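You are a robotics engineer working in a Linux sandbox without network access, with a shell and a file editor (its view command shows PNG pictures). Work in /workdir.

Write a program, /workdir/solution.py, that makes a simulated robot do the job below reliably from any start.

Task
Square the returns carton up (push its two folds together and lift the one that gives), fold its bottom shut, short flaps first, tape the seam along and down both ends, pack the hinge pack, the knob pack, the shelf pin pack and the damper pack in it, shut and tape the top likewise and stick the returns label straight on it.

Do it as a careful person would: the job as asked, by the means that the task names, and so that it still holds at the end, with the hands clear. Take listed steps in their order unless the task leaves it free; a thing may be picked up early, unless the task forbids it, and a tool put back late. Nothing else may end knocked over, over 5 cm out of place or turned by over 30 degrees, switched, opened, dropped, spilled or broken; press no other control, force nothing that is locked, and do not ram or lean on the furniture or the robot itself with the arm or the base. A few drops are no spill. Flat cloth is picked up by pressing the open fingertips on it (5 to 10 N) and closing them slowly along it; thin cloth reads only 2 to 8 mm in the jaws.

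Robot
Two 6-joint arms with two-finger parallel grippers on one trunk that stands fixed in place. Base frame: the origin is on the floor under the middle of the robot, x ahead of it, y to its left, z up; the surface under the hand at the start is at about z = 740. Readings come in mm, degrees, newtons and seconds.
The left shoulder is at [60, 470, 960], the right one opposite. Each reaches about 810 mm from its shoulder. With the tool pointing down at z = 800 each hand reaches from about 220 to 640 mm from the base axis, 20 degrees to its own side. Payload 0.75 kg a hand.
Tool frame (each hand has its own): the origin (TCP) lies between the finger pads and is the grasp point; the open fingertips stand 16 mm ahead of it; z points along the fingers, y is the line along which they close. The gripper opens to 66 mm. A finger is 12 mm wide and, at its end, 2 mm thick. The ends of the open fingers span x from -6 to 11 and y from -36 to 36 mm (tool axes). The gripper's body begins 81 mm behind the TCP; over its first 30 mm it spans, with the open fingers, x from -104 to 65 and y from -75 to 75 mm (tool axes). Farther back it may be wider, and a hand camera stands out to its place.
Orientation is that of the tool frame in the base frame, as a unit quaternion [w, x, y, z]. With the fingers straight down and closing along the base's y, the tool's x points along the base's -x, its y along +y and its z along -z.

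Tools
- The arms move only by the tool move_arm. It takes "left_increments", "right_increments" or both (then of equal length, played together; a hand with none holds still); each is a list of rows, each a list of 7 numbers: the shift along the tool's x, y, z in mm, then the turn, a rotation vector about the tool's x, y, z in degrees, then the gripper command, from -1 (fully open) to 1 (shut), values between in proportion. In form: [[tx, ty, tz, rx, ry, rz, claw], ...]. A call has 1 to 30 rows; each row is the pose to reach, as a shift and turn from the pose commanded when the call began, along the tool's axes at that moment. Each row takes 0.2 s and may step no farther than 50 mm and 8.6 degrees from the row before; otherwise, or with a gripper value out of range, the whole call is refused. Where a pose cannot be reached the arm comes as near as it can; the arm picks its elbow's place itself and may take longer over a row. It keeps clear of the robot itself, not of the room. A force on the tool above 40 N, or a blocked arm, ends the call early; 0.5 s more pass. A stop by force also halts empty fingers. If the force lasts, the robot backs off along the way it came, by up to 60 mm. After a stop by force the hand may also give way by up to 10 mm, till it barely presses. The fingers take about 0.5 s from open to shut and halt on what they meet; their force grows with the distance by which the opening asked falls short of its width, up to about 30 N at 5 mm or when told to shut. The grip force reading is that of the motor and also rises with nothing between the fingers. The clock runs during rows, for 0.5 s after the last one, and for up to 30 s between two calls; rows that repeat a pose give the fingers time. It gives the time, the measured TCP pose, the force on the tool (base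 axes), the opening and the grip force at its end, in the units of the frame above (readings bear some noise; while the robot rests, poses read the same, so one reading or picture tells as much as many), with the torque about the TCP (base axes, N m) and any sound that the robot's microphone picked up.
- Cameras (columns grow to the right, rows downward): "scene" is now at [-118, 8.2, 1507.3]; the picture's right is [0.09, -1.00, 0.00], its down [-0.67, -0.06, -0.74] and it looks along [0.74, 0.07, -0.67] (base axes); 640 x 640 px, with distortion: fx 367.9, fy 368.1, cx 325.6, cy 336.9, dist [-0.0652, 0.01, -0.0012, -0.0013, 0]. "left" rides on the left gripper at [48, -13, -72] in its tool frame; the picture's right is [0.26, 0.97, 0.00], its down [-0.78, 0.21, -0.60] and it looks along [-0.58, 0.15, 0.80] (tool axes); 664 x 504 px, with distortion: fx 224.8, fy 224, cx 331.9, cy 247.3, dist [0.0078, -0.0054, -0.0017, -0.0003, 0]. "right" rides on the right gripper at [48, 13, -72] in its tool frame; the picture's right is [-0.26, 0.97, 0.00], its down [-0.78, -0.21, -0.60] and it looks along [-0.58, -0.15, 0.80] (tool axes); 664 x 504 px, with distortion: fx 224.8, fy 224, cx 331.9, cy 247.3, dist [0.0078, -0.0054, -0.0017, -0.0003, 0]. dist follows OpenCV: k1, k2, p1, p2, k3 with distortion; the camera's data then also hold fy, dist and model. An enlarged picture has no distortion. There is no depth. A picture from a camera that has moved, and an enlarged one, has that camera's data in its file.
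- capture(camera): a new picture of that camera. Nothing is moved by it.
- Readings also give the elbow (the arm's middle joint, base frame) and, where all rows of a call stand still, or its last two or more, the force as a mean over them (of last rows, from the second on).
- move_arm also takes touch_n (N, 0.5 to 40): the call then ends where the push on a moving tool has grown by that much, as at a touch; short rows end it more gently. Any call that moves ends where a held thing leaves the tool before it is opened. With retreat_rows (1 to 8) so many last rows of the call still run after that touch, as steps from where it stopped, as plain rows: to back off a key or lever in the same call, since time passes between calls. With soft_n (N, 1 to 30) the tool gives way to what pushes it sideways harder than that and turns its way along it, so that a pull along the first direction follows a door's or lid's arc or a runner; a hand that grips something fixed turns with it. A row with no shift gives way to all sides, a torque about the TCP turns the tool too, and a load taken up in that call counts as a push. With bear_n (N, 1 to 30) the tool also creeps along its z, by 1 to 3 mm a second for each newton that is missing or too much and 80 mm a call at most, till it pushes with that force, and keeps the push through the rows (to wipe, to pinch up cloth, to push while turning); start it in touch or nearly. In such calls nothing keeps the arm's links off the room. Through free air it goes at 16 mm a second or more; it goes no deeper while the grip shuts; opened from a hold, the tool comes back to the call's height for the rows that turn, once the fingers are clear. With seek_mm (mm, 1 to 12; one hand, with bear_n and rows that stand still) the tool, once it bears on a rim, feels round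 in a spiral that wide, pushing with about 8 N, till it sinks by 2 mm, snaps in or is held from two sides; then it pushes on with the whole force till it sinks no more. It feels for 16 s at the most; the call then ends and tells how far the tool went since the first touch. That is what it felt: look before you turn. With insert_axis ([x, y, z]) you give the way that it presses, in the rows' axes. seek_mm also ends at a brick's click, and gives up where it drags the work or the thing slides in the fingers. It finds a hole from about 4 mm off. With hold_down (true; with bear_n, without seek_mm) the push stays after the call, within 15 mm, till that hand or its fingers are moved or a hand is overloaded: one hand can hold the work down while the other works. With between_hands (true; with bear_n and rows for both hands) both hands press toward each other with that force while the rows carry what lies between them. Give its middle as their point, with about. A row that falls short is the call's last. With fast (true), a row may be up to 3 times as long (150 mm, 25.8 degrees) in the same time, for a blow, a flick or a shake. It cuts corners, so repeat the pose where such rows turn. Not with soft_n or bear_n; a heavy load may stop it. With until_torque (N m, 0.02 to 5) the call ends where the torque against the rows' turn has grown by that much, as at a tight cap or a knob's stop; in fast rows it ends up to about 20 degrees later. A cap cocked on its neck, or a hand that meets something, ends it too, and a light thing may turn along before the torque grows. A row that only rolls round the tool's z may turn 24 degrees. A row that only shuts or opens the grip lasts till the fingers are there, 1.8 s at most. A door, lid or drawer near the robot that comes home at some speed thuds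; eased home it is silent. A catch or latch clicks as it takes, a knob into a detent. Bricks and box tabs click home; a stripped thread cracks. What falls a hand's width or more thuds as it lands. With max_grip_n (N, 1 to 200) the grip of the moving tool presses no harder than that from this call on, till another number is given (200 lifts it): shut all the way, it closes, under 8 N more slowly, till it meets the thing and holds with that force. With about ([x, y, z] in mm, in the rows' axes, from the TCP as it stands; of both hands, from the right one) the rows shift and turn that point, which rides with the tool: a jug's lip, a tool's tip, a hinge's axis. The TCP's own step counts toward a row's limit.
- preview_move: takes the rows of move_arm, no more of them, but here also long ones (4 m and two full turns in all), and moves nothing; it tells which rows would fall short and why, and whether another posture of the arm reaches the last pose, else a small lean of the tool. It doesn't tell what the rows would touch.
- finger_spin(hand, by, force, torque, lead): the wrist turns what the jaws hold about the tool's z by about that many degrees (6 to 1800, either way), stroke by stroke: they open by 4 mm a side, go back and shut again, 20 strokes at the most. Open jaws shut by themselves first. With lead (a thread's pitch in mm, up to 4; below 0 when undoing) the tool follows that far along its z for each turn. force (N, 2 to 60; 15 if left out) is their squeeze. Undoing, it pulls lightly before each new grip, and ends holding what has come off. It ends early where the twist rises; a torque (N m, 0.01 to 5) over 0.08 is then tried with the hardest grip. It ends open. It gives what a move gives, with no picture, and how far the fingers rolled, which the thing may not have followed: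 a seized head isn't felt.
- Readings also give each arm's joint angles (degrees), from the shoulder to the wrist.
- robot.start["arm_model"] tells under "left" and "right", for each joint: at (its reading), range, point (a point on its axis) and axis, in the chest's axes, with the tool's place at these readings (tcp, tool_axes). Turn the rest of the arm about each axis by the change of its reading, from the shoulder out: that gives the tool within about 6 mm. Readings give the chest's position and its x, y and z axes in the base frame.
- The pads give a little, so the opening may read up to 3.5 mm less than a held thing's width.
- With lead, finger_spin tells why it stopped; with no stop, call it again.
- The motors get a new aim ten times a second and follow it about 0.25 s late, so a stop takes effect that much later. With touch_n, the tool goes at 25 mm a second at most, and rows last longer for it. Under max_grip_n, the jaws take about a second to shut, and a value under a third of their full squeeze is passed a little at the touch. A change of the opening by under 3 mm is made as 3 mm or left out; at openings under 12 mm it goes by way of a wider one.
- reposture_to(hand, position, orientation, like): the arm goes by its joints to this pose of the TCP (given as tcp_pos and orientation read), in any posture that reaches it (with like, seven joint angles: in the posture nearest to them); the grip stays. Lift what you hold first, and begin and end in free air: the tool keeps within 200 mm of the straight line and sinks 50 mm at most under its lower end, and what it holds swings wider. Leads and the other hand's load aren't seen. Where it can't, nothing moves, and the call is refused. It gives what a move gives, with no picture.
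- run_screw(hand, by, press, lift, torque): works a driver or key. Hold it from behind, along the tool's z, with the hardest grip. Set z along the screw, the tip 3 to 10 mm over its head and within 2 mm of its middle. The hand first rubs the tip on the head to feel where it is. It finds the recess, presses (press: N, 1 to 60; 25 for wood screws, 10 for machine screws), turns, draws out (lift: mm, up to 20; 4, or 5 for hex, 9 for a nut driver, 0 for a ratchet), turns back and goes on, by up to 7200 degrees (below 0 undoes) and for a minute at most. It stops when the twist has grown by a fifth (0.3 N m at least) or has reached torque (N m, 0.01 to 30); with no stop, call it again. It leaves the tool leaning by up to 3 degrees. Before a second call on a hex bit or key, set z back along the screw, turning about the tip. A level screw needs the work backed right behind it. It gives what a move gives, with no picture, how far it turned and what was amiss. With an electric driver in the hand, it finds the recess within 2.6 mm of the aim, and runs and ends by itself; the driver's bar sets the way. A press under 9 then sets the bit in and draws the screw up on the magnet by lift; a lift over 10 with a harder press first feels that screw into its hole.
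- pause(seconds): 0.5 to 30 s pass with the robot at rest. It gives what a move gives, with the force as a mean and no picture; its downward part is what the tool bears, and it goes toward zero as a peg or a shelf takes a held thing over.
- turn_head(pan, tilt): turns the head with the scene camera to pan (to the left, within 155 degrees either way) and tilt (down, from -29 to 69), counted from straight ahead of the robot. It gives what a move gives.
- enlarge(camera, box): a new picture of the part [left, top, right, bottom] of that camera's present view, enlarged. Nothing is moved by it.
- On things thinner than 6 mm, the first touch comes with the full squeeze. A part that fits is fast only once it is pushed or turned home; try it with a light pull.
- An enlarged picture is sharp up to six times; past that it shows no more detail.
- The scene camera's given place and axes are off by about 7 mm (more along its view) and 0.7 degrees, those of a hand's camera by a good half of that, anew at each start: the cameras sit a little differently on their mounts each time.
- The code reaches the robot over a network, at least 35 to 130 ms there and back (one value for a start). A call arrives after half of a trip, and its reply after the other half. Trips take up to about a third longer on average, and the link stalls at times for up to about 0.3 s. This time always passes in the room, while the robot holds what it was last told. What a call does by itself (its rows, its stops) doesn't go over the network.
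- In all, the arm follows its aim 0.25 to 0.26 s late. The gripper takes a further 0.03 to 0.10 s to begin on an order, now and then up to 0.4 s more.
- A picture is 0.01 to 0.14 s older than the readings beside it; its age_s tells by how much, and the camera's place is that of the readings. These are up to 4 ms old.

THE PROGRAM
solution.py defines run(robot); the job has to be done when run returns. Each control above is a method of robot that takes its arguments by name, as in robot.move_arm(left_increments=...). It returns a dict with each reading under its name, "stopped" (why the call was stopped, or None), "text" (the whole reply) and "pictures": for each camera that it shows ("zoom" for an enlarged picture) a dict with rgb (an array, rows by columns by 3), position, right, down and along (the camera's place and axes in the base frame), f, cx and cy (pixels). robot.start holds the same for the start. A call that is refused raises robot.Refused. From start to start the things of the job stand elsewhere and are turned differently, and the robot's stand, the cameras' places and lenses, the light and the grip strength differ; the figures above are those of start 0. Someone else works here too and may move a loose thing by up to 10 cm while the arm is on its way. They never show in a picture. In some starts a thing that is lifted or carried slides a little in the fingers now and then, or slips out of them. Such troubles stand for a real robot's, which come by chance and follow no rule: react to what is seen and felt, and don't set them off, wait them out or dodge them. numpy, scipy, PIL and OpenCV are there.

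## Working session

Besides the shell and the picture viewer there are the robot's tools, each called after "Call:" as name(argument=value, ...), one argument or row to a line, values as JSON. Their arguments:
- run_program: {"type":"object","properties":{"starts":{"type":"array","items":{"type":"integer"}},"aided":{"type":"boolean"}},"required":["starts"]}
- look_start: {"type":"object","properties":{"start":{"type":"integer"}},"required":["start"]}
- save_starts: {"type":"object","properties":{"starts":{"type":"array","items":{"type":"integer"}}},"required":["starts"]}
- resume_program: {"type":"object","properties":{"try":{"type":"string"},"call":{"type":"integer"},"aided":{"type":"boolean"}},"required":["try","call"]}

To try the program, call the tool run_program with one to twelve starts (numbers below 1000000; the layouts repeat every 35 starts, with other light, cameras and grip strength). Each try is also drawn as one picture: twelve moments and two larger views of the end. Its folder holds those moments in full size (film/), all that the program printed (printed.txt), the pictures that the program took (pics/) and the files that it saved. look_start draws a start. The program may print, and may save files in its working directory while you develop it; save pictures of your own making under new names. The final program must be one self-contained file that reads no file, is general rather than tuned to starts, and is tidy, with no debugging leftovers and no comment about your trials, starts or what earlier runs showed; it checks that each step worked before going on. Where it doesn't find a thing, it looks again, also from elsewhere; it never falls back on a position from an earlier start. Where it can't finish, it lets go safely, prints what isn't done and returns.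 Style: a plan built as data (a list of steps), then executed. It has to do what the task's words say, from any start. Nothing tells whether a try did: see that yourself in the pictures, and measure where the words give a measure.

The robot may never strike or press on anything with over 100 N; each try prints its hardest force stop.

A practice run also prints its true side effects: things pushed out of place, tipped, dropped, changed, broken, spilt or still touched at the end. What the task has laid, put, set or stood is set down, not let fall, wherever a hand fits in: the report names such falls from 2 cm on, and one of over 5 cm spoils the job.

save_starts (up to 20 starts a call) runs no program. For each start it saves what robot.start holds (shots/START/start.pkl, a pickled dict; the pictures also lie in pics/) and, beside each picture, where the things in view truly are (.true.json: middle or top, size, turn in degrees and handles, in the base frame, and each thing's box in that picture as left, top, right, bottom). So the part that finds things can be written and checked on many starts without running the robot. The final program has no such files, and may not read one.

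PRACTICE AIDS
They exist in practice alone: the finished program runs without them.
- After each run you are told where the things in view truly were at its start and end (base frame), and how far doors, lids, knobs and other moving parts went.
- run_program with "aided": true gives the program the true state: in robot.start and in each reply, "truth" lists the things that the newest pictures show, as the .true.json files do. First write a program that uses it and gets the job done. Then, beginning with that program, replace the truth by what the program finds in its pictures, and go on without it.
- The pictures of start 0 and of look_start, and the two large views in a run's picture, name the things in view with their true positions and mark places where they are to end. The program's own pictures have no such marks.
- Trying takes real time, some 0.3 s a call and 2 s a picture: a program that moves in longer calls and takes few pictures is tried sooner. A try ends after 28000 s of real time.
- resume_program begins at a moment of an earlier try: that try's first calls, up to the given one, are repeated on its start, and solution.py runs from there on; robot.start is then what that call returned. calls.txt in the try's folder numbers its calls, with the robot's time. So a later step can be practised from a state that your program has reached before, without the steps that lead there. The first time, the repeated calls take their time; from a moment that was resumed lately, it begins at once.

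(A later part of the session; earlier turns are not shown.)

```bash
cd /workdir && ls && wc -l prog/* && cat build.py && cat dry.py
```

```text
a1.py
a2.py
a3.py
a4.py
a5.py
a6.py
a7.py
a8.py
build.py
dev
dry.py
ed.py
kin.py
lab.py
last.sh
mk.py
mont.py
my
old
pick_views.py
pics
prog
runs
shots
solution.py
src
start0
tools.py
  143 prog/00_geometry.py
  164 prog/10_arm.py
  204 prog/20_vision.py
  110 prog/30_things.py
  236 prog/40_rig.py
  173 prog/50_job.py
  189 prog/60_carry.py
  256 prog/70_carton.py
  192 prog/80_tape.py
   72 prog/90_plan.py
 1739 total
"""build.py            -> final solution
   [U=until] build.py EXP [RUN[:start] MARK] -> development solution"""
import sys,glob,base64,zlib,pickletools,os
src='\n\n'.join(open(f).read() for f in sorted(glob.glob('/workdir/prog/*.py')))
if len(sys.argv)>1:
    state=None
    if len(sys.argv)>2:
        r=sys.argv[2].split(':'); d=glob.glob(f'/workdir/runs/{int(r[0]):03d}_start'+(r[1] if len(r)>1 else '*'))[0]
        raw=open(f'{d}/mark_{sys.argv[3]}.pkl','rb').read(); state=base64.b64encode(zlib.compress(raw))
        print('try',d.split('/')[-1],'call',next(a for o,a,_ in pickletools.genops(raw) if o.name.startswith('BININT')))
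    src+=open('/workdir/dev/harness.py').read()+f'\nSTATE={state!r}\nUNTIL={os.environ.get("U",99)}\n'+''.join(open(f'/workdir/dev/{e}.py').read() for e in sys.argv[1].split('+'))
compile(src,'solution.py','exec')
open(os.environ.get('OUT','/workdir/solution.py'),'w').write(src)
"""kinematic dry run of the plan with faked sight; usage: dry.py start..."""
import os,sys,json,glob,pickle,shutil,subprocess,re
if len(sys.argv)!=2 or sys.argv[1]=='all':
    from concurrent.futures import ThreadPoolExecutor as T
    for out in T(2).map(lambda n:subprocess.run([sys.executable,__file__,str(n)],capture_output=True,text=True,env={**os.environ,'OMP_NUM_THREADS':'1'}),range(35) if sys.argv[1]=='all' else sys.argv[1:]): print((out.stdout+out.stderr[-600:]).strip())
    sys.exit()
N=int(sys.argv[1]); D=f'/tmp/dry{N}'; shutil.rmtree(D,ignore_errors=True); os.makedirs(D); os.chdir(D)
DRY=True; STATE=None; UNTIL=int(os.environ.get('U',99))
exec(open('/workdir/lab.py').read().replace('log=print\n',''))
exec(compile(open('/workdir/dev/p.py').read(),'/workdir/dev/p.py','exec'))
def print(*a): log('PRINT',*a)
ATTEMPTS=1
S0=pickle.load(open(f'/workdir/shots/{N}/start.pkl','rb')); L0=layout_of(N); V0=View(S0['pictures']['scene'])
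L0['tape gun']=L0['tape gun'] or find_on_table(V0,**LOOKS['tape gun'])
class Fake:
    class Refused(Exception): pass
    def __init__(s):
        s.A={h:Arm(h) for h in HANDS}; s.t=0
        s.q={h:np.delete(S0[h+'_joint angles'],2) for h in HANDS}; s.w={h:66 for h in HANDS}; s.start=s.reply()
    def reply(s,**k):
        r=dict(t=s.t,stopped=None,text='',**k)
        for h in HANDS:
            q=s.q[h]+s.A[h].lag(s.q[h],np.zeros(6)) if 'RIG' not in globals() else RIG.arms[h].goal
            P=s.A[h].nominal(q); w=s.w[h]
            if 'JOB' in globals():
                for n,Q in JOB.places.items():
                    if n!='label' and (JOB.held.get(h,[0])[0]==n or norm(Q@(vec(-182,31,0) if n=='tape gun' else 10*Z)-RIG.arms[h].target.p)<27): w=max(w,22 if n=='tape gun' else PACKS[n][1][1])
            r.update({h+'_tcp_pos':P.p,h+'_orientation':np.roll(Rotation.from_matrix(P.R).as_quat(),1),h+'_joint angles':np.insert(q,2,0),h+'_gripper_width':round(w),h+'_ft_force':[0,0,0],h+'_ft_torque':[0,0,0],h+'_grip_force':0})
        return r
    def go(s,h,P,near):
        Q=s.A[h].nominal_postures(P); assert Q,('out of reach',h,P.p)
        q=min(Q,key=lambda q:abs(q-near).sum())
        if abs(q[4])<5 and abs(s.q[h][4])>=5 and np.any(RIG.arms[h].effort): log(f'    !! #{SPY.n} {h} singular')
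        s.q[h]=q
    def reposture_to(s,hand,position,orientation,like):
        s.go(hand,Pose(position,Rotation.from_quat(np.roll(orientation,-1)).as_matrix()),np.delete(like,2)); s.t+=1; return s.reply()
    def move_arm(s,**k):
        for h in HANDS:
            P=s.A[h].nominal(s.q[h]); last=P; rows=k.get(h+'_increments',[]); assert len(rows)<=30
            for row in rows:
                n=P.nudged(row[:6]); assert norm(n.p-last.p)<50 and norm(turn_of(last.R.T@n.R))<8.6,'row too long'; last=n
                s.go(h,n,s.q[h]); s.w[h]=(1-row[6])*33
            if rows: T=.2*len(rows)+.7
        s.t+=T; return s.reply()
    def pause(s,**k): s.t+=k.get('seconds',1); return s.reply()
    turn_head=pause
class FakeView:
    def shows(s,c,p): return np.ones(len(p),bool)
    def silhouette(s,shape): return np.ones((50,50),bool)
    def mask(s,c): return np.ones((50,50))
def _look(s,*a,**k): s.last_view=FakeView(); return s.last_view
Rig.look=_look
Job.find=lambda s,name,*v,**k: s.note(name,s.places.get(name) or L0[name])
def _see(s,*g,**k):
    if s.carton is None: return s.note_carton(Carton(L0['carton'],FLAT))
    f=sys._getframe(1)
    if f.f_code.co_name=='draw_near' and 'shift' in f.f_locals: return s.note_carton(s.carton.but(pose=s.carton.pose+f.f_locals['shift']))
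    C=s.note_carton((g or [s.carton])[0]); pts=np.vstack([p@(np.array([(x,0,z) for x in np.linspace(-.5,.5,9) for z in (-.5,0,.5)])*z) for p,z in C.plates])
    for n,b in s.rig.obstacles.items():
        if n not in ('table','carton') and n not in s.packed and getattr(s,'step',0)>2 and gap_to(b,pts)<10: log(f'    !! #0 carton near {n}: {gap_to(b,pts):.0f}')
    return C
Job.see_carton=_see
_lf=leaflet_in
leaflet_in=lambda v:[(Pose((min(L0['tape gun'].p[0]+165,800)+105,-300,TABLE+150)),(200,760,300))]
def calibrate(job,*a):
    r=np.random.default_rng(N+int(os.environ.get('S',0)))
    for arm in job.rig.arms.values(): arm.error=r.normal(size=12)*vec(.5,.5,.5,2.5,1.5,1.5,3,3,2,.2,.2,.4)
feel_level=lambda rig,hand,pose:(rig.move(**{hand:pose}),0)[1]
see_gun_in_hand=lambda job,hold: job.note_held('right','tape gun',hold)
see_label=lambda job,near: near
_sw=swing_over
def swing_over(job,hands,poses,force):
    loc=job.carton.pose.inverse@np.vstack([p@(np.array([(x,0,z) for x in np.linspace(-.5,.5,9) for z in (-.5,0,.5)])*z) for p,z in job.carton.plates])
    pts=np.vstack([(P+15*Z)@loc for P in poses])
    for n,b in job.rig.obstacles.items():
        if n not in ('table','carton') and gap_to(b,pts)<10: log(f'    !! #0 swing near {n}: {gap_to(b,pts):.0f}')
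    _sw(job,hands,poses,force)
_carry=carry
def carry(job,name,hold,*a): log('CARRY',name,hold.p,a[-2].p); _carry(job,name,hold,*a)
_drag=drag
def drag(rig,hand,touch,shift,opening): log('DRAG',hand,touch.p,shift); _drag(rig,hand,touch,shift,opening)
import signal
def _alarm(*a): raise Trouble('slow')
signal.signal(signal.SIGALRM,_alarm); signal.alarm(40)
run(Fake())
L=open('log.txt').read()
if os.environ.get('V'): builtins.print(L)
else:
    W={}; step=0
    for l in L.split('Traceback')[0].split('\n'):
        if l.startswith('-'): step=l[1:].split()[0]
        if '!!' in l:
            t=re.sub(r'\s*!! #\d+ ','',l); key=(step,re.sub(r'-?[\d.]+','',t)); v=[float(x) for x in re.findall(r'-?[\d.]+',t)]
            W[key]=(max if 'strain' in t else min)(W.get(key,v),v)
    builtins.print(N,'c%d'%L.count('CARRY')+'d%d'%L.count('DRAG'),*[f"{s}:{k.replace(' near','').replace(' pack','').replace(':','').replace('left','L').replace('right','R').strip()}{v[0] if v else ''};" for (s,k),v in W.items()],*[l for l in L.split('\n') if l.startswith(('PRINT','END'))],L[len(L.split('Traceback')[0]):][-500:].strip())
```

```bash
cd /workdir && cat prog/00_geometry.py prog/10_arm.py
```

```text
"""Erects, tapes, packs, closes and labels a returns carton with two soft arms.

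Lengths are in mm, angles in degrees and forces in N; places are in the base
frame unless a name says otherwise.  The job is the list of steps in PLAN, at
the end of the file.
"""
from itertools import chain, product

import cv2
import numpy as np
from scipy.ndimage import binary_fill_holes
from scipy.optimize import least_squares
from scipy.spatial.transform import Rotation


class Trouble(Exception):
    """A step did not have the effect that it should have."""


class Unreachable(Trouble):
    """An arm cannot take a pose, or finds no clear way to it."""


# ------------------------------------------------------------------ geometry

X, Y, Z = np.eye(3)
TABLE = 740.0
CUBE = np.array([(x, y, z) for x in (-.5, .5) for y in (-.5, .5) for z in (-.5, .5)])


def vec(*numbers):
    return np.array(numbers, float)


def norm(v):
    return np.linalg.norm(v, axis=-1)


def unit(v):
    return np.asarray(v, float) / norm(v)


def sin(degrees):
    return np.sin(np.radians(degrees))


def cos(degrees):
    return np.cos(np.radians(degrees))


def angle_of(x, y):
    return np.degrees(np.arctan2(y, x))


def wrap(degrees, period=360):
    return (degrees + period / 2) % period - period / 2


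def turn(rotation_vector):
    """Rotation matrix of a rotation vector."""
    return cv2.Rodrigues(np.radians(np.asarray(rotation_vector, float)))[0]


def turn_of(matrix):
    """Rotation vector of a rotation matrix."""
    return np.degrees(Rotation.from_matrix(matrix).as_rotvec())


def axes(z, x=None, y=None):
    """Rotation matrix with this z axis, and its x or y axis as near as can be to the one given."""
    z = unit(z)
    x = unit(np.cross(np.cross(z, x) if y is None else y, z))
    return np.column_stack([x, np.cross(z, x), z])


class Pose:
    """A place p and a rotation R.  pose @ other chains poses, pose @ points maps points."""

    def __init__(self, p=(0, 0, 0), R=np.eye(3)):
        self.p, self.R = np.array(p, float), np.array(R, float)

    def __matmul__(self, other):
        if isinstance(other, Pose):
            return Pose(self @ other.p, self.R @ other.R)
        return self.p + np.asarray(other, float) @ self.R.T

    def __add__(self, shift):
        return Pose(self.p + shift, self.R)

    def __sub__(self, shift):
        return Pose(self.p - shift, self.R)

    @property
    def inverse(self):
        return Pose(-self.p @ self.R, self.R.T)

    @property
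    def yaw(self):
        return angle_of(*self.R[:2, 0])

    def nudged(self, change):
        """Shifted by change[:3] and turned by change[3:], in its own axes."""
        return self @ Pose(change[:3], turn(change[3:]))

    def slid(self, change):
        """Shifted by change[:2] over the table and turned by change[2] about the vertical."""
        return Pose(self.p + (change[0], change[1], 0), turn(change[2] * Z) @ self.R)

    def swung(self, rotation_vector, about):
        """Turned about an axis through the point `about`."""
        R = turn(rotation_vector)
        return Pose(about + R @ (self.p - about), R @ self.R)

    def toward(self, other, share):
        return Pose(self.p + share * (other.p - self.p), self.R @ turn(share * turn_of(self.R.T @ other.R)))


def placing(point, at, R):
    """The pose with rotation R that brings its own `point` to the place `at`."""
    return Pose(np.asarray(at, float) - R @ np.asarray(point, float), R)


def block(centre, size):
    """Corners of a box."""
    return np.asarray(centre, float) + CUBE * size


def drum(centre, radius, height, sides=24):
    """Corners of a prism that stands for an upright cylinder."""
    around = np.arange(sides) * 360 / sides
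    rim = radius * np.column_stack([cos(around), sin(around), 0 * around])
    return np.asarray(centre, float) + np.vstack([rim - Z * height / 2, rim + Z * height / 2])


def box_distance(box, points):
    """Signed distance of points from a box, given as (pose of its middle, size)."""
    pose, size = box
    beyond = np.abs((points - pose.p) @ pose.R) - np.asarray(size) / 2
    return norm(np.maximum(beyond, 0)) + np.minimum(beyond.max(-1), 0)


def gap_to(boxes, points):
    return min((box_distance(box, points).min() for box in boxes), default=np.inf)
# ---------------------------------------------------------------------- arms

HANDS = ("left", "right")
OPEN = 66.0
TIP = vec(3, 0, 15.5)  # the end of the shut fingers, in the tool frame
LINKS = [vec(0, 0, 0), vec(59.55, 0, 300), vec(0, 0, 200), vec(0, 0, 100), vec(0, 0, 104.7), vec(0, 0, 95.1)]
LIMITS = np.array([(-175, 175), (-104, 70), (16, 178), (-175, 175), (-105, 126), (-175, 175)], float)
LINK_WEIGHTS = [(1, vec(21, 0, 226), 7.7), (2, vec(0, 0, 106), 3.1), (3, vec(0, 0, 51), 4.0),
                (4, vec(0, 0, 47), 1.1), (5, vec(-12, 0, -15), 5.9)]
STIFFNESS = vec(1.08, 4.7, 4.0, 1.35, 1.5, 0.5)  # N m for each degree that a joint is off its aim
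NOTHING = np.zeros((0, 4))
REST = vec(0, -15, 95, 0, 90, 0)  # a posture that leaves the table free


def other_hand(hand):
    return HANDS[hand == "left"]


def joint_turns(axis, degrees):
    """Rotation matrices about the y or z axis for an array of angles."""
    i, j = (0, 1) if axis == 2 else (2, 0)
    R = np.zeros(np.shape(degrees) + (3, 3))
    R[..., axis, axis] = 1
    R[..., i, i] = R[..., j, j] = cos(degrees)
    R[..., j, i] = sin(degrees)
    R[..., i, j] = -R[..., j, i]
    return R


class Arm:
    """One arm: its kinematics, what its readings are off by, and what it was last told.

    Joint angles are always as the motors read them; poses are where the tool truly is.
    """

    def __init__(self, name):
        self.name = name
        self.side = 1 if name == "right" else -1
        self.shoulder = vec(60, -470 * self.side, 960)
        self.error = np.zeros(12)  # joint zeros, then shift and turn of the shoulder
        self.camera = None  # pose of the hand's camera in the tool frame
        self.joints = REST  # as last read
        self.goal = REST  # where they should be
        self.aim = REST  # what the motors were told, to get them there
        self.drift = np.zeros(6)  # the way that each joint last went, from -1 to 1
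        self.effort = np.zeros(6)  # joint torques with which the tool is pressing
        self.opening, self.squeeze = OPEN, 200
        self.load = None  # (weight, its place in the tool frame)
        self.carried = NOTHING  # balls around what the hand holds, in the tool frame

    def chain(self, q):
        """Joint places (the last is the TCP), joint axes and link rotations for postures q."""
        places, joint_axes, links = [self.shoulder + 0 * q[..., :3]], [], []
        R = np.eye(3)
        for k, axis in enumerate((2, 1, 1, 2, 1, 2)):
            sign = self.side if axis == 2 else 1
            R = R @ joint_turns(axis, sign * q[..., k])
            joint_axes.append(sign * R[..., axis])
            links.append(R)
            places.append(places[-1] + R @ LINKS[k])
        return np.array(places), np.array(joint_axes), links

    def nominal(self, q):
        places, _, links = self.chain(q)
        return Pose(places[-1], links[-1])

    def footing(self, error):
        return placing(self.shoulder, self.shoulder + error[6:9], turn(error[9:]))

    def pose_at(self, q, error=None):
        error = self.error if error is None else error
        return self.footing(error) @ self.nominal(q + error[:6])

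    @property
    def pose(self):
        return self.pose_at(self.joints)

    @property
    def target(self):
        return self.pose_at(self.goal)

    def nominal_postures(self, pose):
        """The two wrist postures that give a pose; none if it is too far off."""
        wrist = pose.p - pose.R[:, 2] * (LINKS[4][2] + LINKS[5][2]) - self.shoulder
        upper, fore, span = norm(LINKS[1]), LINKS[2][2] + LINKS[3][2], norm(wrist)
        if not 20 < span < upper + fore:
            return []
        crook = angle_of(LINKS[1][2], LINKS[1][0])
        waist = angle_of(*wrist[:2])
        lift = np.degrees(np.arccos((upper ** 2 + span ** 2 - fore ** 2) / (2 * upper * span)))
        shoulder = angle_of(wrist[2], norm(wrist[:2])) - lift - crook
        elbow = 180 + crook - np.degrees(np.arccos((upper ** 2 + fore ** 2 - span ** 2) / (2 * upper * fore)))
        M = (turn(waist * Z) @ turn((shoulder + elbow) * Y)).T @ pose.R
        roll, spin = angle_of(M[0, 2], M[1, 2]), angle_of(-M[2, 0], M[2, 1])
        bend = angle_of(M[2, 2], norm(M[:2, 2]))
        return [vec(self.side * waist, shoulder, elbow, self.side * wrap(roll + flip), sign * bend,
                    self.side * wrap(spin + flip)) for flip, sign in ((0, 1), (180, -1))]

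    def postures(self, pose, margin=3):
        """The postures within the joints' ranges that bring the tool to a pose."""
        found = [q - self.error[:6] for q in self.nominal_postures(self.footing(self.error).inverse @ pose)]
        return [q for q in found if np.all((q > LIMITS[:, 0] + margin) & (q < LIMITS[:, 1] - margin))]

    def posture(self, pose, near):
        found = self.postures(pose)
        if not found:
            raise Unreachable(f"the {self.name} hand cannot reach {pose.p.round()}")
        return min(found, key=lambda q: np.abs(q - near).sum())

    def track(self, q, poses):
        """Postures, close together, that take the tool from posture q straight through the poses."""
        way = [q]
        for pose in poses:
            start = self.pose_at(way[-1])
            count = int(max(norm(pose.p - start.p) / 12, norm(turn_of(start.R.T @ pose.R)) / 4)) + 1
            for k in range(count):
                way.append(self.posture(start.toward(pose, (k + 1) / count), way[-1]))
                if np.abs(way[-1] - way[-2]).max() > 35:
                    raise Unreachable(f"the {self.name} wrist would have to flip on the way")
        return np.array(way)

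    def torques(self, q, force, at):
        """Joint torques of a force on the tool point `at`."""
        places, joint_axes, links = self.chain(q)
        return np.cross(joint_axes, places[-1] + links[-1] @ at - places[:-1]) @ force / 1000

    def lag(self, q, drift):
        """How far weight and friction keep the joints off their aim."""
        places, joint_axes, links = self.chain(q)
        own = np.zeros(6)
        for k, point, weight in LINK_WEIGHTS:
            lever = np.cross(joint_axes, places[k] + links[k] @ point - places[:-1])
            own[:k + 1] -= weight * lever[:k + 1, 2] / 1000
        extra = self.torques(q, -self.load[0] * Z, self.load[1]) if self.load else np.zeros(6)
        sag = vec(0, .26, 0, 0, 0, 0) + vec(0, .12, .12, .75, .2, .5) * own + extra / STIFFNESS
        friction = vec(.12, .29, .1, .13, .12, .18) + vec(0, .08, .08, .15, .1, 0) * np.abs(own + extra)
        return sag - drift * friction

    def hand_balls(self, opening):
        """Balls (x, y, z, radius) that cover the hand, in the tool frame."""
        fingers = [(x, side * (opening / 2 + y), z, r) for side in (-1, 1)
                   for x, y, z, r in ((3, 1, 11, 4.5), (2, 4, -2, 8), (0, 8, -19, 13), (0, 13, -40, 17), (0, 13, -65, 18))]
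        rail = [(x, y, -98, 18) for x in (-16, 16) for y in (-52, -26, 0, 26, 52)]
        rest = [(51, 13 * self.side, -76, 14), (-79, 0, -106, 29), (-45, 0, -115, 18),
                (0, 0, -135, 30), (0, 0, -168, 32), (0, 0, -200, 40)]
        return fingers + rail + rest

    def balls(self, q, opening=None, carried=None):
        """Centres (for each posture in q) and radii of balls that cover the hand, its load and the forearm."""
        places, _, links = self.chain(np.atleast_2d(q) + self.error[:6])
        hand = np.vstack([self.hand_balls(self.opening if opening is None else opening),
                          self.carried if carried is None else carried])
        along = np.linspace(0, .88, 8)[:, None]
        centres = np.concatenate([places[-1][:, None] + hand[:, :3] @ links[-1].transpose(0, 2, 1),
                                  places[2][:, None] * (1 - along) + places[4][:, None] * along], axis=1)
        return self.footing(self.error) @ centres, np.r_[hand[:, 3], np.full(len(along), 36)]


class Press(Pose):
    """A waypoint at which the tool's point `at` is also to press with a force."""

    def __init__(self, pose, force, at=TIP):
        super().__init__(pose.p, pose.R)
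        self.force, self.at = np.asarray(force, float), at
```

```bash
cd /workdir && cat prog/20_vision.py prog/30_things.py
```

```text
# -------------------------------------------------------------------- vision

COLOURS = {  # hue from, hue to, saturation from, saturation to; after white balance
    "card": (24, 38, .23, .6), "tape": (22, 35, .57, 1), "brown": (20, 38, .23, 1), "warm": (-12, 36, .36, 1),
    "yellow": (37, 50, .4, 1), "red": (-12, 14, .36, 1), "green": (115, 150, .22, 1), "blue": (205, 226, .32, 1),
}


class View:
    """A picture with its camera.  Shapes are lists of convex solids, each an array of corners."""

    def __init__(self, picture, balance=None):
        frame = np.column_stack([picture["right"], picture["down"], picture["along"]])
        self.told = self.pose = Pose(picture["position"], Rotation.from_matrix(frame).as_matrix())
        self.lens = np.array([[picture["f"], 0, picture["cx"]],
                              [0, picture.get("fy", picture["f"]), picture["cy"]], [0, 0, 1]])
        self.distortion = np.array(picture.get("dist", np.zeros(5)), float)
        self.rgb = picture["rgb"]
        self.balance = self.grey() if balance is None else balance
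        even = cv2.GaussianBlur((self.rgb / self.balance / 255).astype(np.float32), (0, 0), .7)
        self.hue, self.saturation, self.value = cv2.split(cv2.cvtColor(even, cv2.COLOR_RGB2HSV))
        self.masks = {}

    def grey(self):
        """The camera's colour cast, from the many grey pixels."""
        pixels = self.rgb.reshape(-1, 3)[::7].astype(float)
        level = pixels.mean(1)
        plain = (level > 60) & (pixels.max(1) < 250) & (np.ptp(pixels, axis=1) < .3 * level)
        return np.median(pixels[plain] / level[plain, None], axis=0) if plain.sum() > 100 else np.ones(3)

    def mask(self, colour):
        """From 0 to 1 for each pixel: how far it has this colour."""
        if colour not in self.masks:
            if colour == "dark":
                found = (self.value < .27) & (self.saturation < .3) | (self.value < .1)
            elif colour == "white":
                table = self.pixels([(x, y, TABLE) for x in range(280, 620, 15) for y in range(-600, 330, 15)])
                value = self.sample(self.value * (self.saturation < .15), table)
                found = (self.saturation < .2) & (self.value > 1.2 * np.median(np.r_[value[value > .28], .5]))
                found = binary_fill_holes(found)
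            else:
                first, last, pale, deep = COLOURS[colour]
                found = (((self.hue - first) % 360 < last - first) & (self.value > .1)
                         & (self.saturation > pale) & (self.saturation <= deep))
            self.masks[colour] = cv2.GaussianBlur(found.astype(np.float32), (0, 0), .8)
        return self.masks[colour]

    def pixels(self, points):
        seen = (np.asarray(points, float) - self.pose.p) @ self.pose.R
        depth = np.maximum(seen[..., 2], 5)
        x, y = seen[..., 0] / depth, seen[..., 1] / depth
        k1, k2, p1, p2, _ = self.distortion
        r2 = np.minimum(x * x + y * y, 3.5)
        gain = 1 + k1 * r2 + k2 * r2 ** 2
        bent = np.stack([x * gain + 2 * p1 * x * y + p2 * (r2 + 2 * x * x),
                         y * gain + p1 * (r2 + 2 * y * y) + 2 * p2 * x * y], -1)
        return bent * self.lens.diagonal()[:2] + self.lens[:2, 2]

    def on_level(self, pixels, z):
        """Where the rays through these pixels meet the level z."""
        flat = cv2.undistortPoints(np.asarray(pixels, float).reshape(-1, 1, 2), self.lens, self.distortion)[:, 0]
        rays = np.column_stack([flat, np.ones(len(flat))]) @ self.pose.R.T
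        return self.pose.p + rays * (z - self.pose.p[2]) / np.minimum(rays[:, 2:], -1e-3)

    @staticmethod
    def sample(image, pixels, outside=0.0):
        grid = np.clip(pixels, -1e4, 1e4).astype(np.float32).reshape(-1, pixels.shape[-2], 2)
        values = cv2.remap(image, grid[..., 0], grid[..., 1], cv2.INTER_LINEAR, borderValue=outside)
        return values.reshape(pixels.shape[:-1])

    def silhouette(self, shape):
        image = np.zeros(self.value.shape, np.uint8)
        for solid in shape:
            corners = np.round(np.clip(self.pixels(solid), -5000, 5000) * 8).astype(np.int32)
            cv2.fillConvexPoly(image, cv2.convexHull(corners), 1, shift=3)
        return image > 0

    def outline(self, shape, step):
        """Points on a shape's outline: (the two corners they lie between, share, pixel, outward normal)."""
        corners = np.vstack(shape)
        at, depth = self.pixels(corners), (corners - self.pose.p) @ self.pose.R[:, 2]
        hulls, rows, first = [], [], 0
        for owner, solid in enumerate(shape):
            hull = first + cv2.convexHull(at[first:first + len(solid)].astype(np.float32), returnPoints=False).ravel()
            hulls.append(hull)
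            first += len(solid)
            for a, b in zip(hull, np.roll(hull, -1)):
                count = min(int(norm(at[a] - at[b]) / step + .5), 60) if depth[hull].min() > 15 else 0
                rows += [(a, b, owner, (k + .5) / count) for k in range(count)]
        rows = np.array(rows).reshape(-1, 4)
        ends, owners, share = rows[:, :2].astype(int), rows[:, 2], rows[:, 3:]
        pixel = self.pixels(corners[ends[:, 0]] * (1 - share) + corners[ends[:, 1]] * share)
        edge = at[ends[:, 1]] - at[ends[:, 0]]
        normal = edge[:, ::-1] * (1, -1) / norm(edge)[:, None]
        free = np.all((pixel > 3) & (pixel < np.array(self.value.shape[::-1]) - 4), axis=1)
        slot = 7 * self.lens[0, 0] / depth[ends].mean(1)[:, None]
        for owner, hull in enumerate(hulls):
            side = np.roll(at[hull], -1, 0) - at[hull]
            for beyond in (.5, slot):
                ray = (pixel + normal * beyond)[:, None] - at[hull]
                free &= (owners == owner) | np.any(ray[..., 0] * side[:, 1] >= ray[..., 1] * side[:, 0], axis=1)
        return ends[free], share[free], pixel[free], normal[free]

    def match(self, shape, colour, reach, step=6):
        """A shape's outline points, moved to the nearest edge of the colour; hidden ones are left out."""
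        ends, share, pixel, normal = self.outline(shape, step)
        if not len(pixel):
            return ends, share, pixel, normal
        offsets = np.arange(-reach - 3, reach + 4.)
        line = pixel[:, None] + normal[:, None] * offsets[:, None]
        inside = self.sample(self.mask(colour), line)
        hidden = self.sample(self.mask("dark"), line + 4 * normal[:, None], 1.0)
        edge = (inside[:, 1:-6] > .5) & (inside[:, 3:-4] >= .5) & (inside[:, 4:-3] < .5) & (inside[:, 7:] < .5)
        row, column = np.arange(len(pixel)), np.argmin(np.where(edge, np.abs(offsets[3:-4] + .5), 1e9), axis=1)
        good = edge[row, column] & ((hidden[row, column + 3] < .3) | (colour == "white"))
        before, after = inside[row, column + 3], inside[row, column + 4]
        offset = offsets[column + 3] + (before - .5) / np.maximum(before - after, 1e-3)
        return ends[good], share[good], (pixel + normal * offset[:, None])[good], normal[good]

    def misfit(self, shape, match):
        """Distances in pixels between a shape's outline and the edges matched to it."""
        ends, share, pixel, normal = match
        corners = np.vstack(shape)
        return ((self.pixels(corners[ends[:, 0]] * (1 - share) + corners[ends[:, 1]] * share) - pixel) * normal).sum(1)

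    def agreement(self, shape, colour):
        """From 0 to 1: how well a shape covers the patch of its colour, as far as the arms don't hide it."""
        inside = self.silhouette(shape)
        reach = int(np.sqrt(inside.sum()) / 4) + 1
        around = (cv2.dilate(inside.astype(np.uint8), np.ones((reach, reach))) > 0) & (self.mask("dark") < .5)
        seen = self.mask(colour) > .5
        return (inside & seen).sum() / max(((inside | seen) & around).sum(), inside.sum() / 2, 1)

    def shows(self, colour, points):
        """For each point, whether the picture has this colour there."""
        return self.sample(self.mask(colour), self.pixels(points)) > .5

    def blobs(self, colour, least=60):
        """Patches of a colour with their holes filled, the largest first."""
        found = cv2.morphologyEx((self.mask(colour) > .5).astype(np.uint8), cv2.MORPH_CLOSE, np.ones((3, 3)))
        outlines = cv2.findContours(found, cv2.RETR_EXTERNAL, cv2.CHAIN_APPROX_SIMPLE)[0]
        return [cv2.drawContours(np.zeros_like(found), [outline], 0, 1, -1) > 0
                for outline in sorted(outlines, key=cv2.contourArea, reverse=True)[:12]
                if cv2.contourArea(outline) > least]


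def fit_outlines(sights, spread, reaches=(16, 10, 6, 3), start=None):
    """Finds the numbers x for which the shapes lie on the edges that the pictures show.

    sights(x) lists (view, shape, colour) and may also move the views' cameras;
    spread tells how far from 0 each number is expected to be.
    Gives x, the number of edge points that fit, and how uncertain each number is.
    """
    spread = np.asarray(spread, float)
    x = np.zeros(len(spread)) if start is None else start
    for reach in reaches:
        matches = [view.match(shape, colour, reach) for view, shape, colour in sights(x)]
        scale = reach / 3

        def errors(trial):
            gaps = [view.misfit(shape, match) for (view, shape, _), match in zip(sights(trial), matches)]
            gaps = np.concatenate(gaps) / scale
            return np.r_[np.sign(gaps) * np.sqrt(np.log1p(gaps ** 2)), trial / spread]

        result = least_squares(errors, x, x_scale=spread, max_nfev=6, method="trf")
        x = result.x
    doubt = np.sqrt(np.linalg.inv(result.jac.T @ result.jac).diagonal())
    return x, int(np.sum(np.abs(result.fun[:-len(x)]) < 1)), doubt


def moved(pose, shape):
    return [pose @ solid for solid in shape]


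def find_on_table(view, shape, colour, rest, yaws, seed=None, anchor=(0, 0, 0), dim=()):
    """The pose of a thing that lies as `rest` does, but anywhere on the table; None if it isn't seen.

    Each patch of the colour `seed` is tried as the place of the thing's point `anchor`.
    The picture has to be dim at the thing's points `dim`.
    """
    dark, best = view.mask("dark") > .5, (.6, None)
    patches = view.blobs(colour)
    for blob in view.blobs(seed) if seed else patches:
        place = view.on_level(np.argwhere(blob).mean(0)[::-1], (rest @ anchor)[2])[0]
        if not (100 < place[0] < 800 and -900 < place[1] < 700):
            continue
        guesses = [placing(anchor, place, turn(yaw * Z) @ rest.R) for yaw in yaws]
        shadows = [view.silhouette(moved(guess, shape)) for guess in guesses]
        if not .15 < blob.sum() / max(shadows[0].sum(), 1) < 2.5:
            continue

        def overlap(shadow):
            seen = np.any([blob] + [p for p in patches if (p & shadow).sum() > .5 * p.sum()], axis=0)
            return (shadow & seen).sum() / ((shadow | seen).sum() - .7 * (shadow & dark & ~seen).sum())

        guess = guesses[np.argmax([overlap(shadow) for shadow in shadows])]
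        wide = int(np.clip(np.sqrt(blob.sum()) / 5, 6, 40))
        change = fit_outlines(lambda x: [(view, moved(guess.slid(x), shape), colour)], (40, 40, 30),
                              (wide, wide, wide // 2, 4, 3))[0]
        pose = guess.slid(change)
        score = overlap(view.silhouette(moved(pose, shape)))
        if score > best[0] and (not dim or view.sample(view.value, view.pixels(pose @ dim), 1.0).max() < .42):
            best = score, pose
    return best[1]
# -------------------------------------------------------------------- things

LENGTH, WIDTH, HEIGHT, CARD, FLAP = 240.0, 170.0, 101.0, 3.6, 86.5  # of the carton, inside
END, SIDE, TOP = vec(LENGTH, WIDTH, HEIGHT) / 2 + CARD  # its outer faces, from its middle
FLAT = 2.0  # the angle between the walls of the flat carton
LYING = axes(-X, x=-Y)  # on a long wall, with its bottom toward the robot

PACKS = {  # colour, size
    "hinge pack": ("blue", vec(95, 55, 38)),
    "knob pack": ("green", vec(80, 50, 36)),
    "shelf pin pack": ("yellow", vec(65, 45, 30)),
    "damper pack": ("red", vec(75, 45, 32)),
}

# The gun's frame: origin in the roller's middle, x from the handle to the nose, z along the roller.
ROLLER, ROLL = 12.0, 54.3  # radii
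ROLL_AT, HANDLE_AT, HANDLE = vec(-105, 58.3, 0), vec(-230, 31.5, 0), vec(129.4, 20.4, 30.6)
GUN_SHAPE = [np.vstack([block(HANDLE_AT, HANDLE - 5 * (1 - e)) for e in np.eye(3)]), drum(ROLL_AT, ROLL, 48)]
GUN_LEVEL = TABLE + 29

LABEL = vec(114, 76, .4)  # its x runs from the free end into the feeder
LABEL_SHAPE = [block((0, 0, 0), LABEL)]
LABEL_LEVEL = TABLE + 75

FINGER = np.array([(-1.4, 0, 15.2), (8, 0, 15.2), (-1.4, 2, 15.2), (8, 2, 15.2),
                   (-14.3, 3.2, -22), (12, 3.2, -22), (-10, 17.6, -22), (15.8, 17.6, -22)]) + Y * OPEN / 2

FURNITURE = {
    "table": [(Pose((600, 0, TABLE - 100)), (1200, 2400, 200))],
    "stand": [(Pose((-130, 0, 765)), (600, 1400, 100))] + [(Pose((40, y, 880)), (190, 170, 200)) for y in (470, -470)],
}


class Carton:
    """The carton as it lies or stands on the table.

    Its frame has the origin in the middle, x along the long walls and z toward the end that is worked on.
    `corner` is the angle between its walls.  `upper` holds the angles of the flaps at that end, going
    round from the one at -y, and `lower` that of all the others; a flap's angle is 90 when it is shut.
    """

    def __init__(self, pose, corner=90.0, upper=0.0, lower=0.0):
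        self.corner, self.upper, self.lower = corner, upper + np.zeros(4), lower
        self.lying = pose.R[2, 2] < .5
        height = CARD + WIDTH / 2 * sin(corner) if self.lying else HEIGHT / 2 + (CARD if lower else FLAP) - .8
        self.pose = Pose((*pose.p[:2], TABLE + height), pose.R)

    def but(self, **changes):
        return Carton(**{**dict(pose=self.pose, corner=self.corner, upper=self.upper, lower=self.lower), **changes})

    def changed(self, change):
        return Carton(self.pose.slid(change[:3]), self.corner + change[3], self.upper + change[4:], self.lower)

    @property
    def plates(self):
        """Walls and flaps as boxes."""
        slant = vec(cos(self.corner), sin(self.corner), 0)
        folds = [(a * LENGTH * X + b * WIDTH * slant) / 2 for a, b in ((-1, -1), (1, -1), (1, 1), (-1, 1))]
        plates = []
        for k, (start, end) in enumerate(zip(folds, folds[1:] + folds[:1])):
            wall = self.pose @ Pose((start + end) / 2, turn(angle_of(*(end - start)[:2]) * Z)) @ Pose(-Y * CARD / 2)
            length, height = norm(end - start), HEIGHT - 2 * CARD * (k % 2)
            plates.append((wall, (length, CARD, height)))
            for up, fold in ((1, self.upper[k]), (-1, self.lower)):
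                hinge = wall @ Pose(up * Z * height / 2, turn(-up * fold * X))
                plates.append((hinge @ Pose(up * Z * FLAP / 2), (length - 6, CARD, FLAP)))
        return plates

    @property
    def shape(self):
        return [pose @ (CUBE * size) for pose, size in self.plates]

    def fitted(self, views):
        """The carton nearest to this one that has the outline which the views show."""
        flaps = np.where(self.lying | (self.upper > 85), .5, 20)
        spread = np.r_[25, 25, 12, .2 if self.corner < 5 else 12 if self.lying else 5, flaps]
        return self.changed(fit_outlines(lambda x: [(view, self.changed(x).shape, "brown") for view in views],
                                         spread, (24, 14, 7, 3))[0])

    def sought(self, view):
        """A carton like this one, wherever in the view it is; None if there is none."""
        pose = find_on_table(view, moved(self.pose.inverse, self.shape), "brown", self.pose, range(-80, 81, 10))
        return pose and self.but(pose=pose)


LOOKS = {  # how find_on_table knows each thing
    **{name: dict(shape=[block((0, 0, 0), size)], colour=colour, rest=Pose(Z * (TABLE + size[2] / 2)),
                  yaws=range(0, 180, 15)) for name, (colour, size) in PACKS.items()},
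    "tape gun": dict(shape=GUN_SHAPE, colour="warm", rest=Pose(Z * GUN_LEVEL), yaws=range(0, 360, 8),
                     seed="tape", anchor=ROLL_AT),
    "label": dict(shape=LABEL_SHAPE, colour="white", rest=Pose(Z * LABEL_LEVEL), yaws=range(-75, 76, 15),
                  dim=[(10, -49, 0), (10, 49, 0), (71, 0, 0)]),
}

BULKS = {  # boxes (middle, size) that cover each thing, in its own frame
    "tape gun": [(ROLL_AT, (104, 52, 54)), (ROLL_AT, (52, 104, 54)), (ROLL_AT, (82, 82, 54)),
                 (HANDLE_AT, HANDLE), ((-25, 12, 0), (80, 52, 54))],
    "label": [((26, 0, -37.5), (122, 122, 76)), ((0, 0, -3), (116, 80, 8))],
    **{name: [((0, 0, 0), size)] for name, (_, size) in PACKS.items()},
}

LOADS = {  # for each thing that is carried: its weight, where that acts, and balls (x, y, z, radius) that cover it
    "tape gun": (4, vec(-120, 50, 0), np.array(
        [(0, 0, z, 15) for z in (-15, 0, 15)] + [(-30, 15, z, 22) for z in (-9, 9)]
        + [(*(ROLL_AT + 28 * vec(cos(a), sin(a), 0)), 30) for a in range(0, 360, 60)]
        + [(x, 33, 0, 19) for x in range(-280, -160, 28)])),
    "label": (0, vec(0, 0, 0), np.array([(x, y, -5, 8) for x in (-50, 0, 50) for y in (-32, 32)])),
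    **{name: (1.2, vec(0, 0, 0), np.array([(*(size * (x, y, z)), 0) for x in (-.5, 0, .5) for y in (-.5, 0, .5)
                                           for z in (-.5, .5)])) for name, (_, size) in PACKS.items()},
}
```

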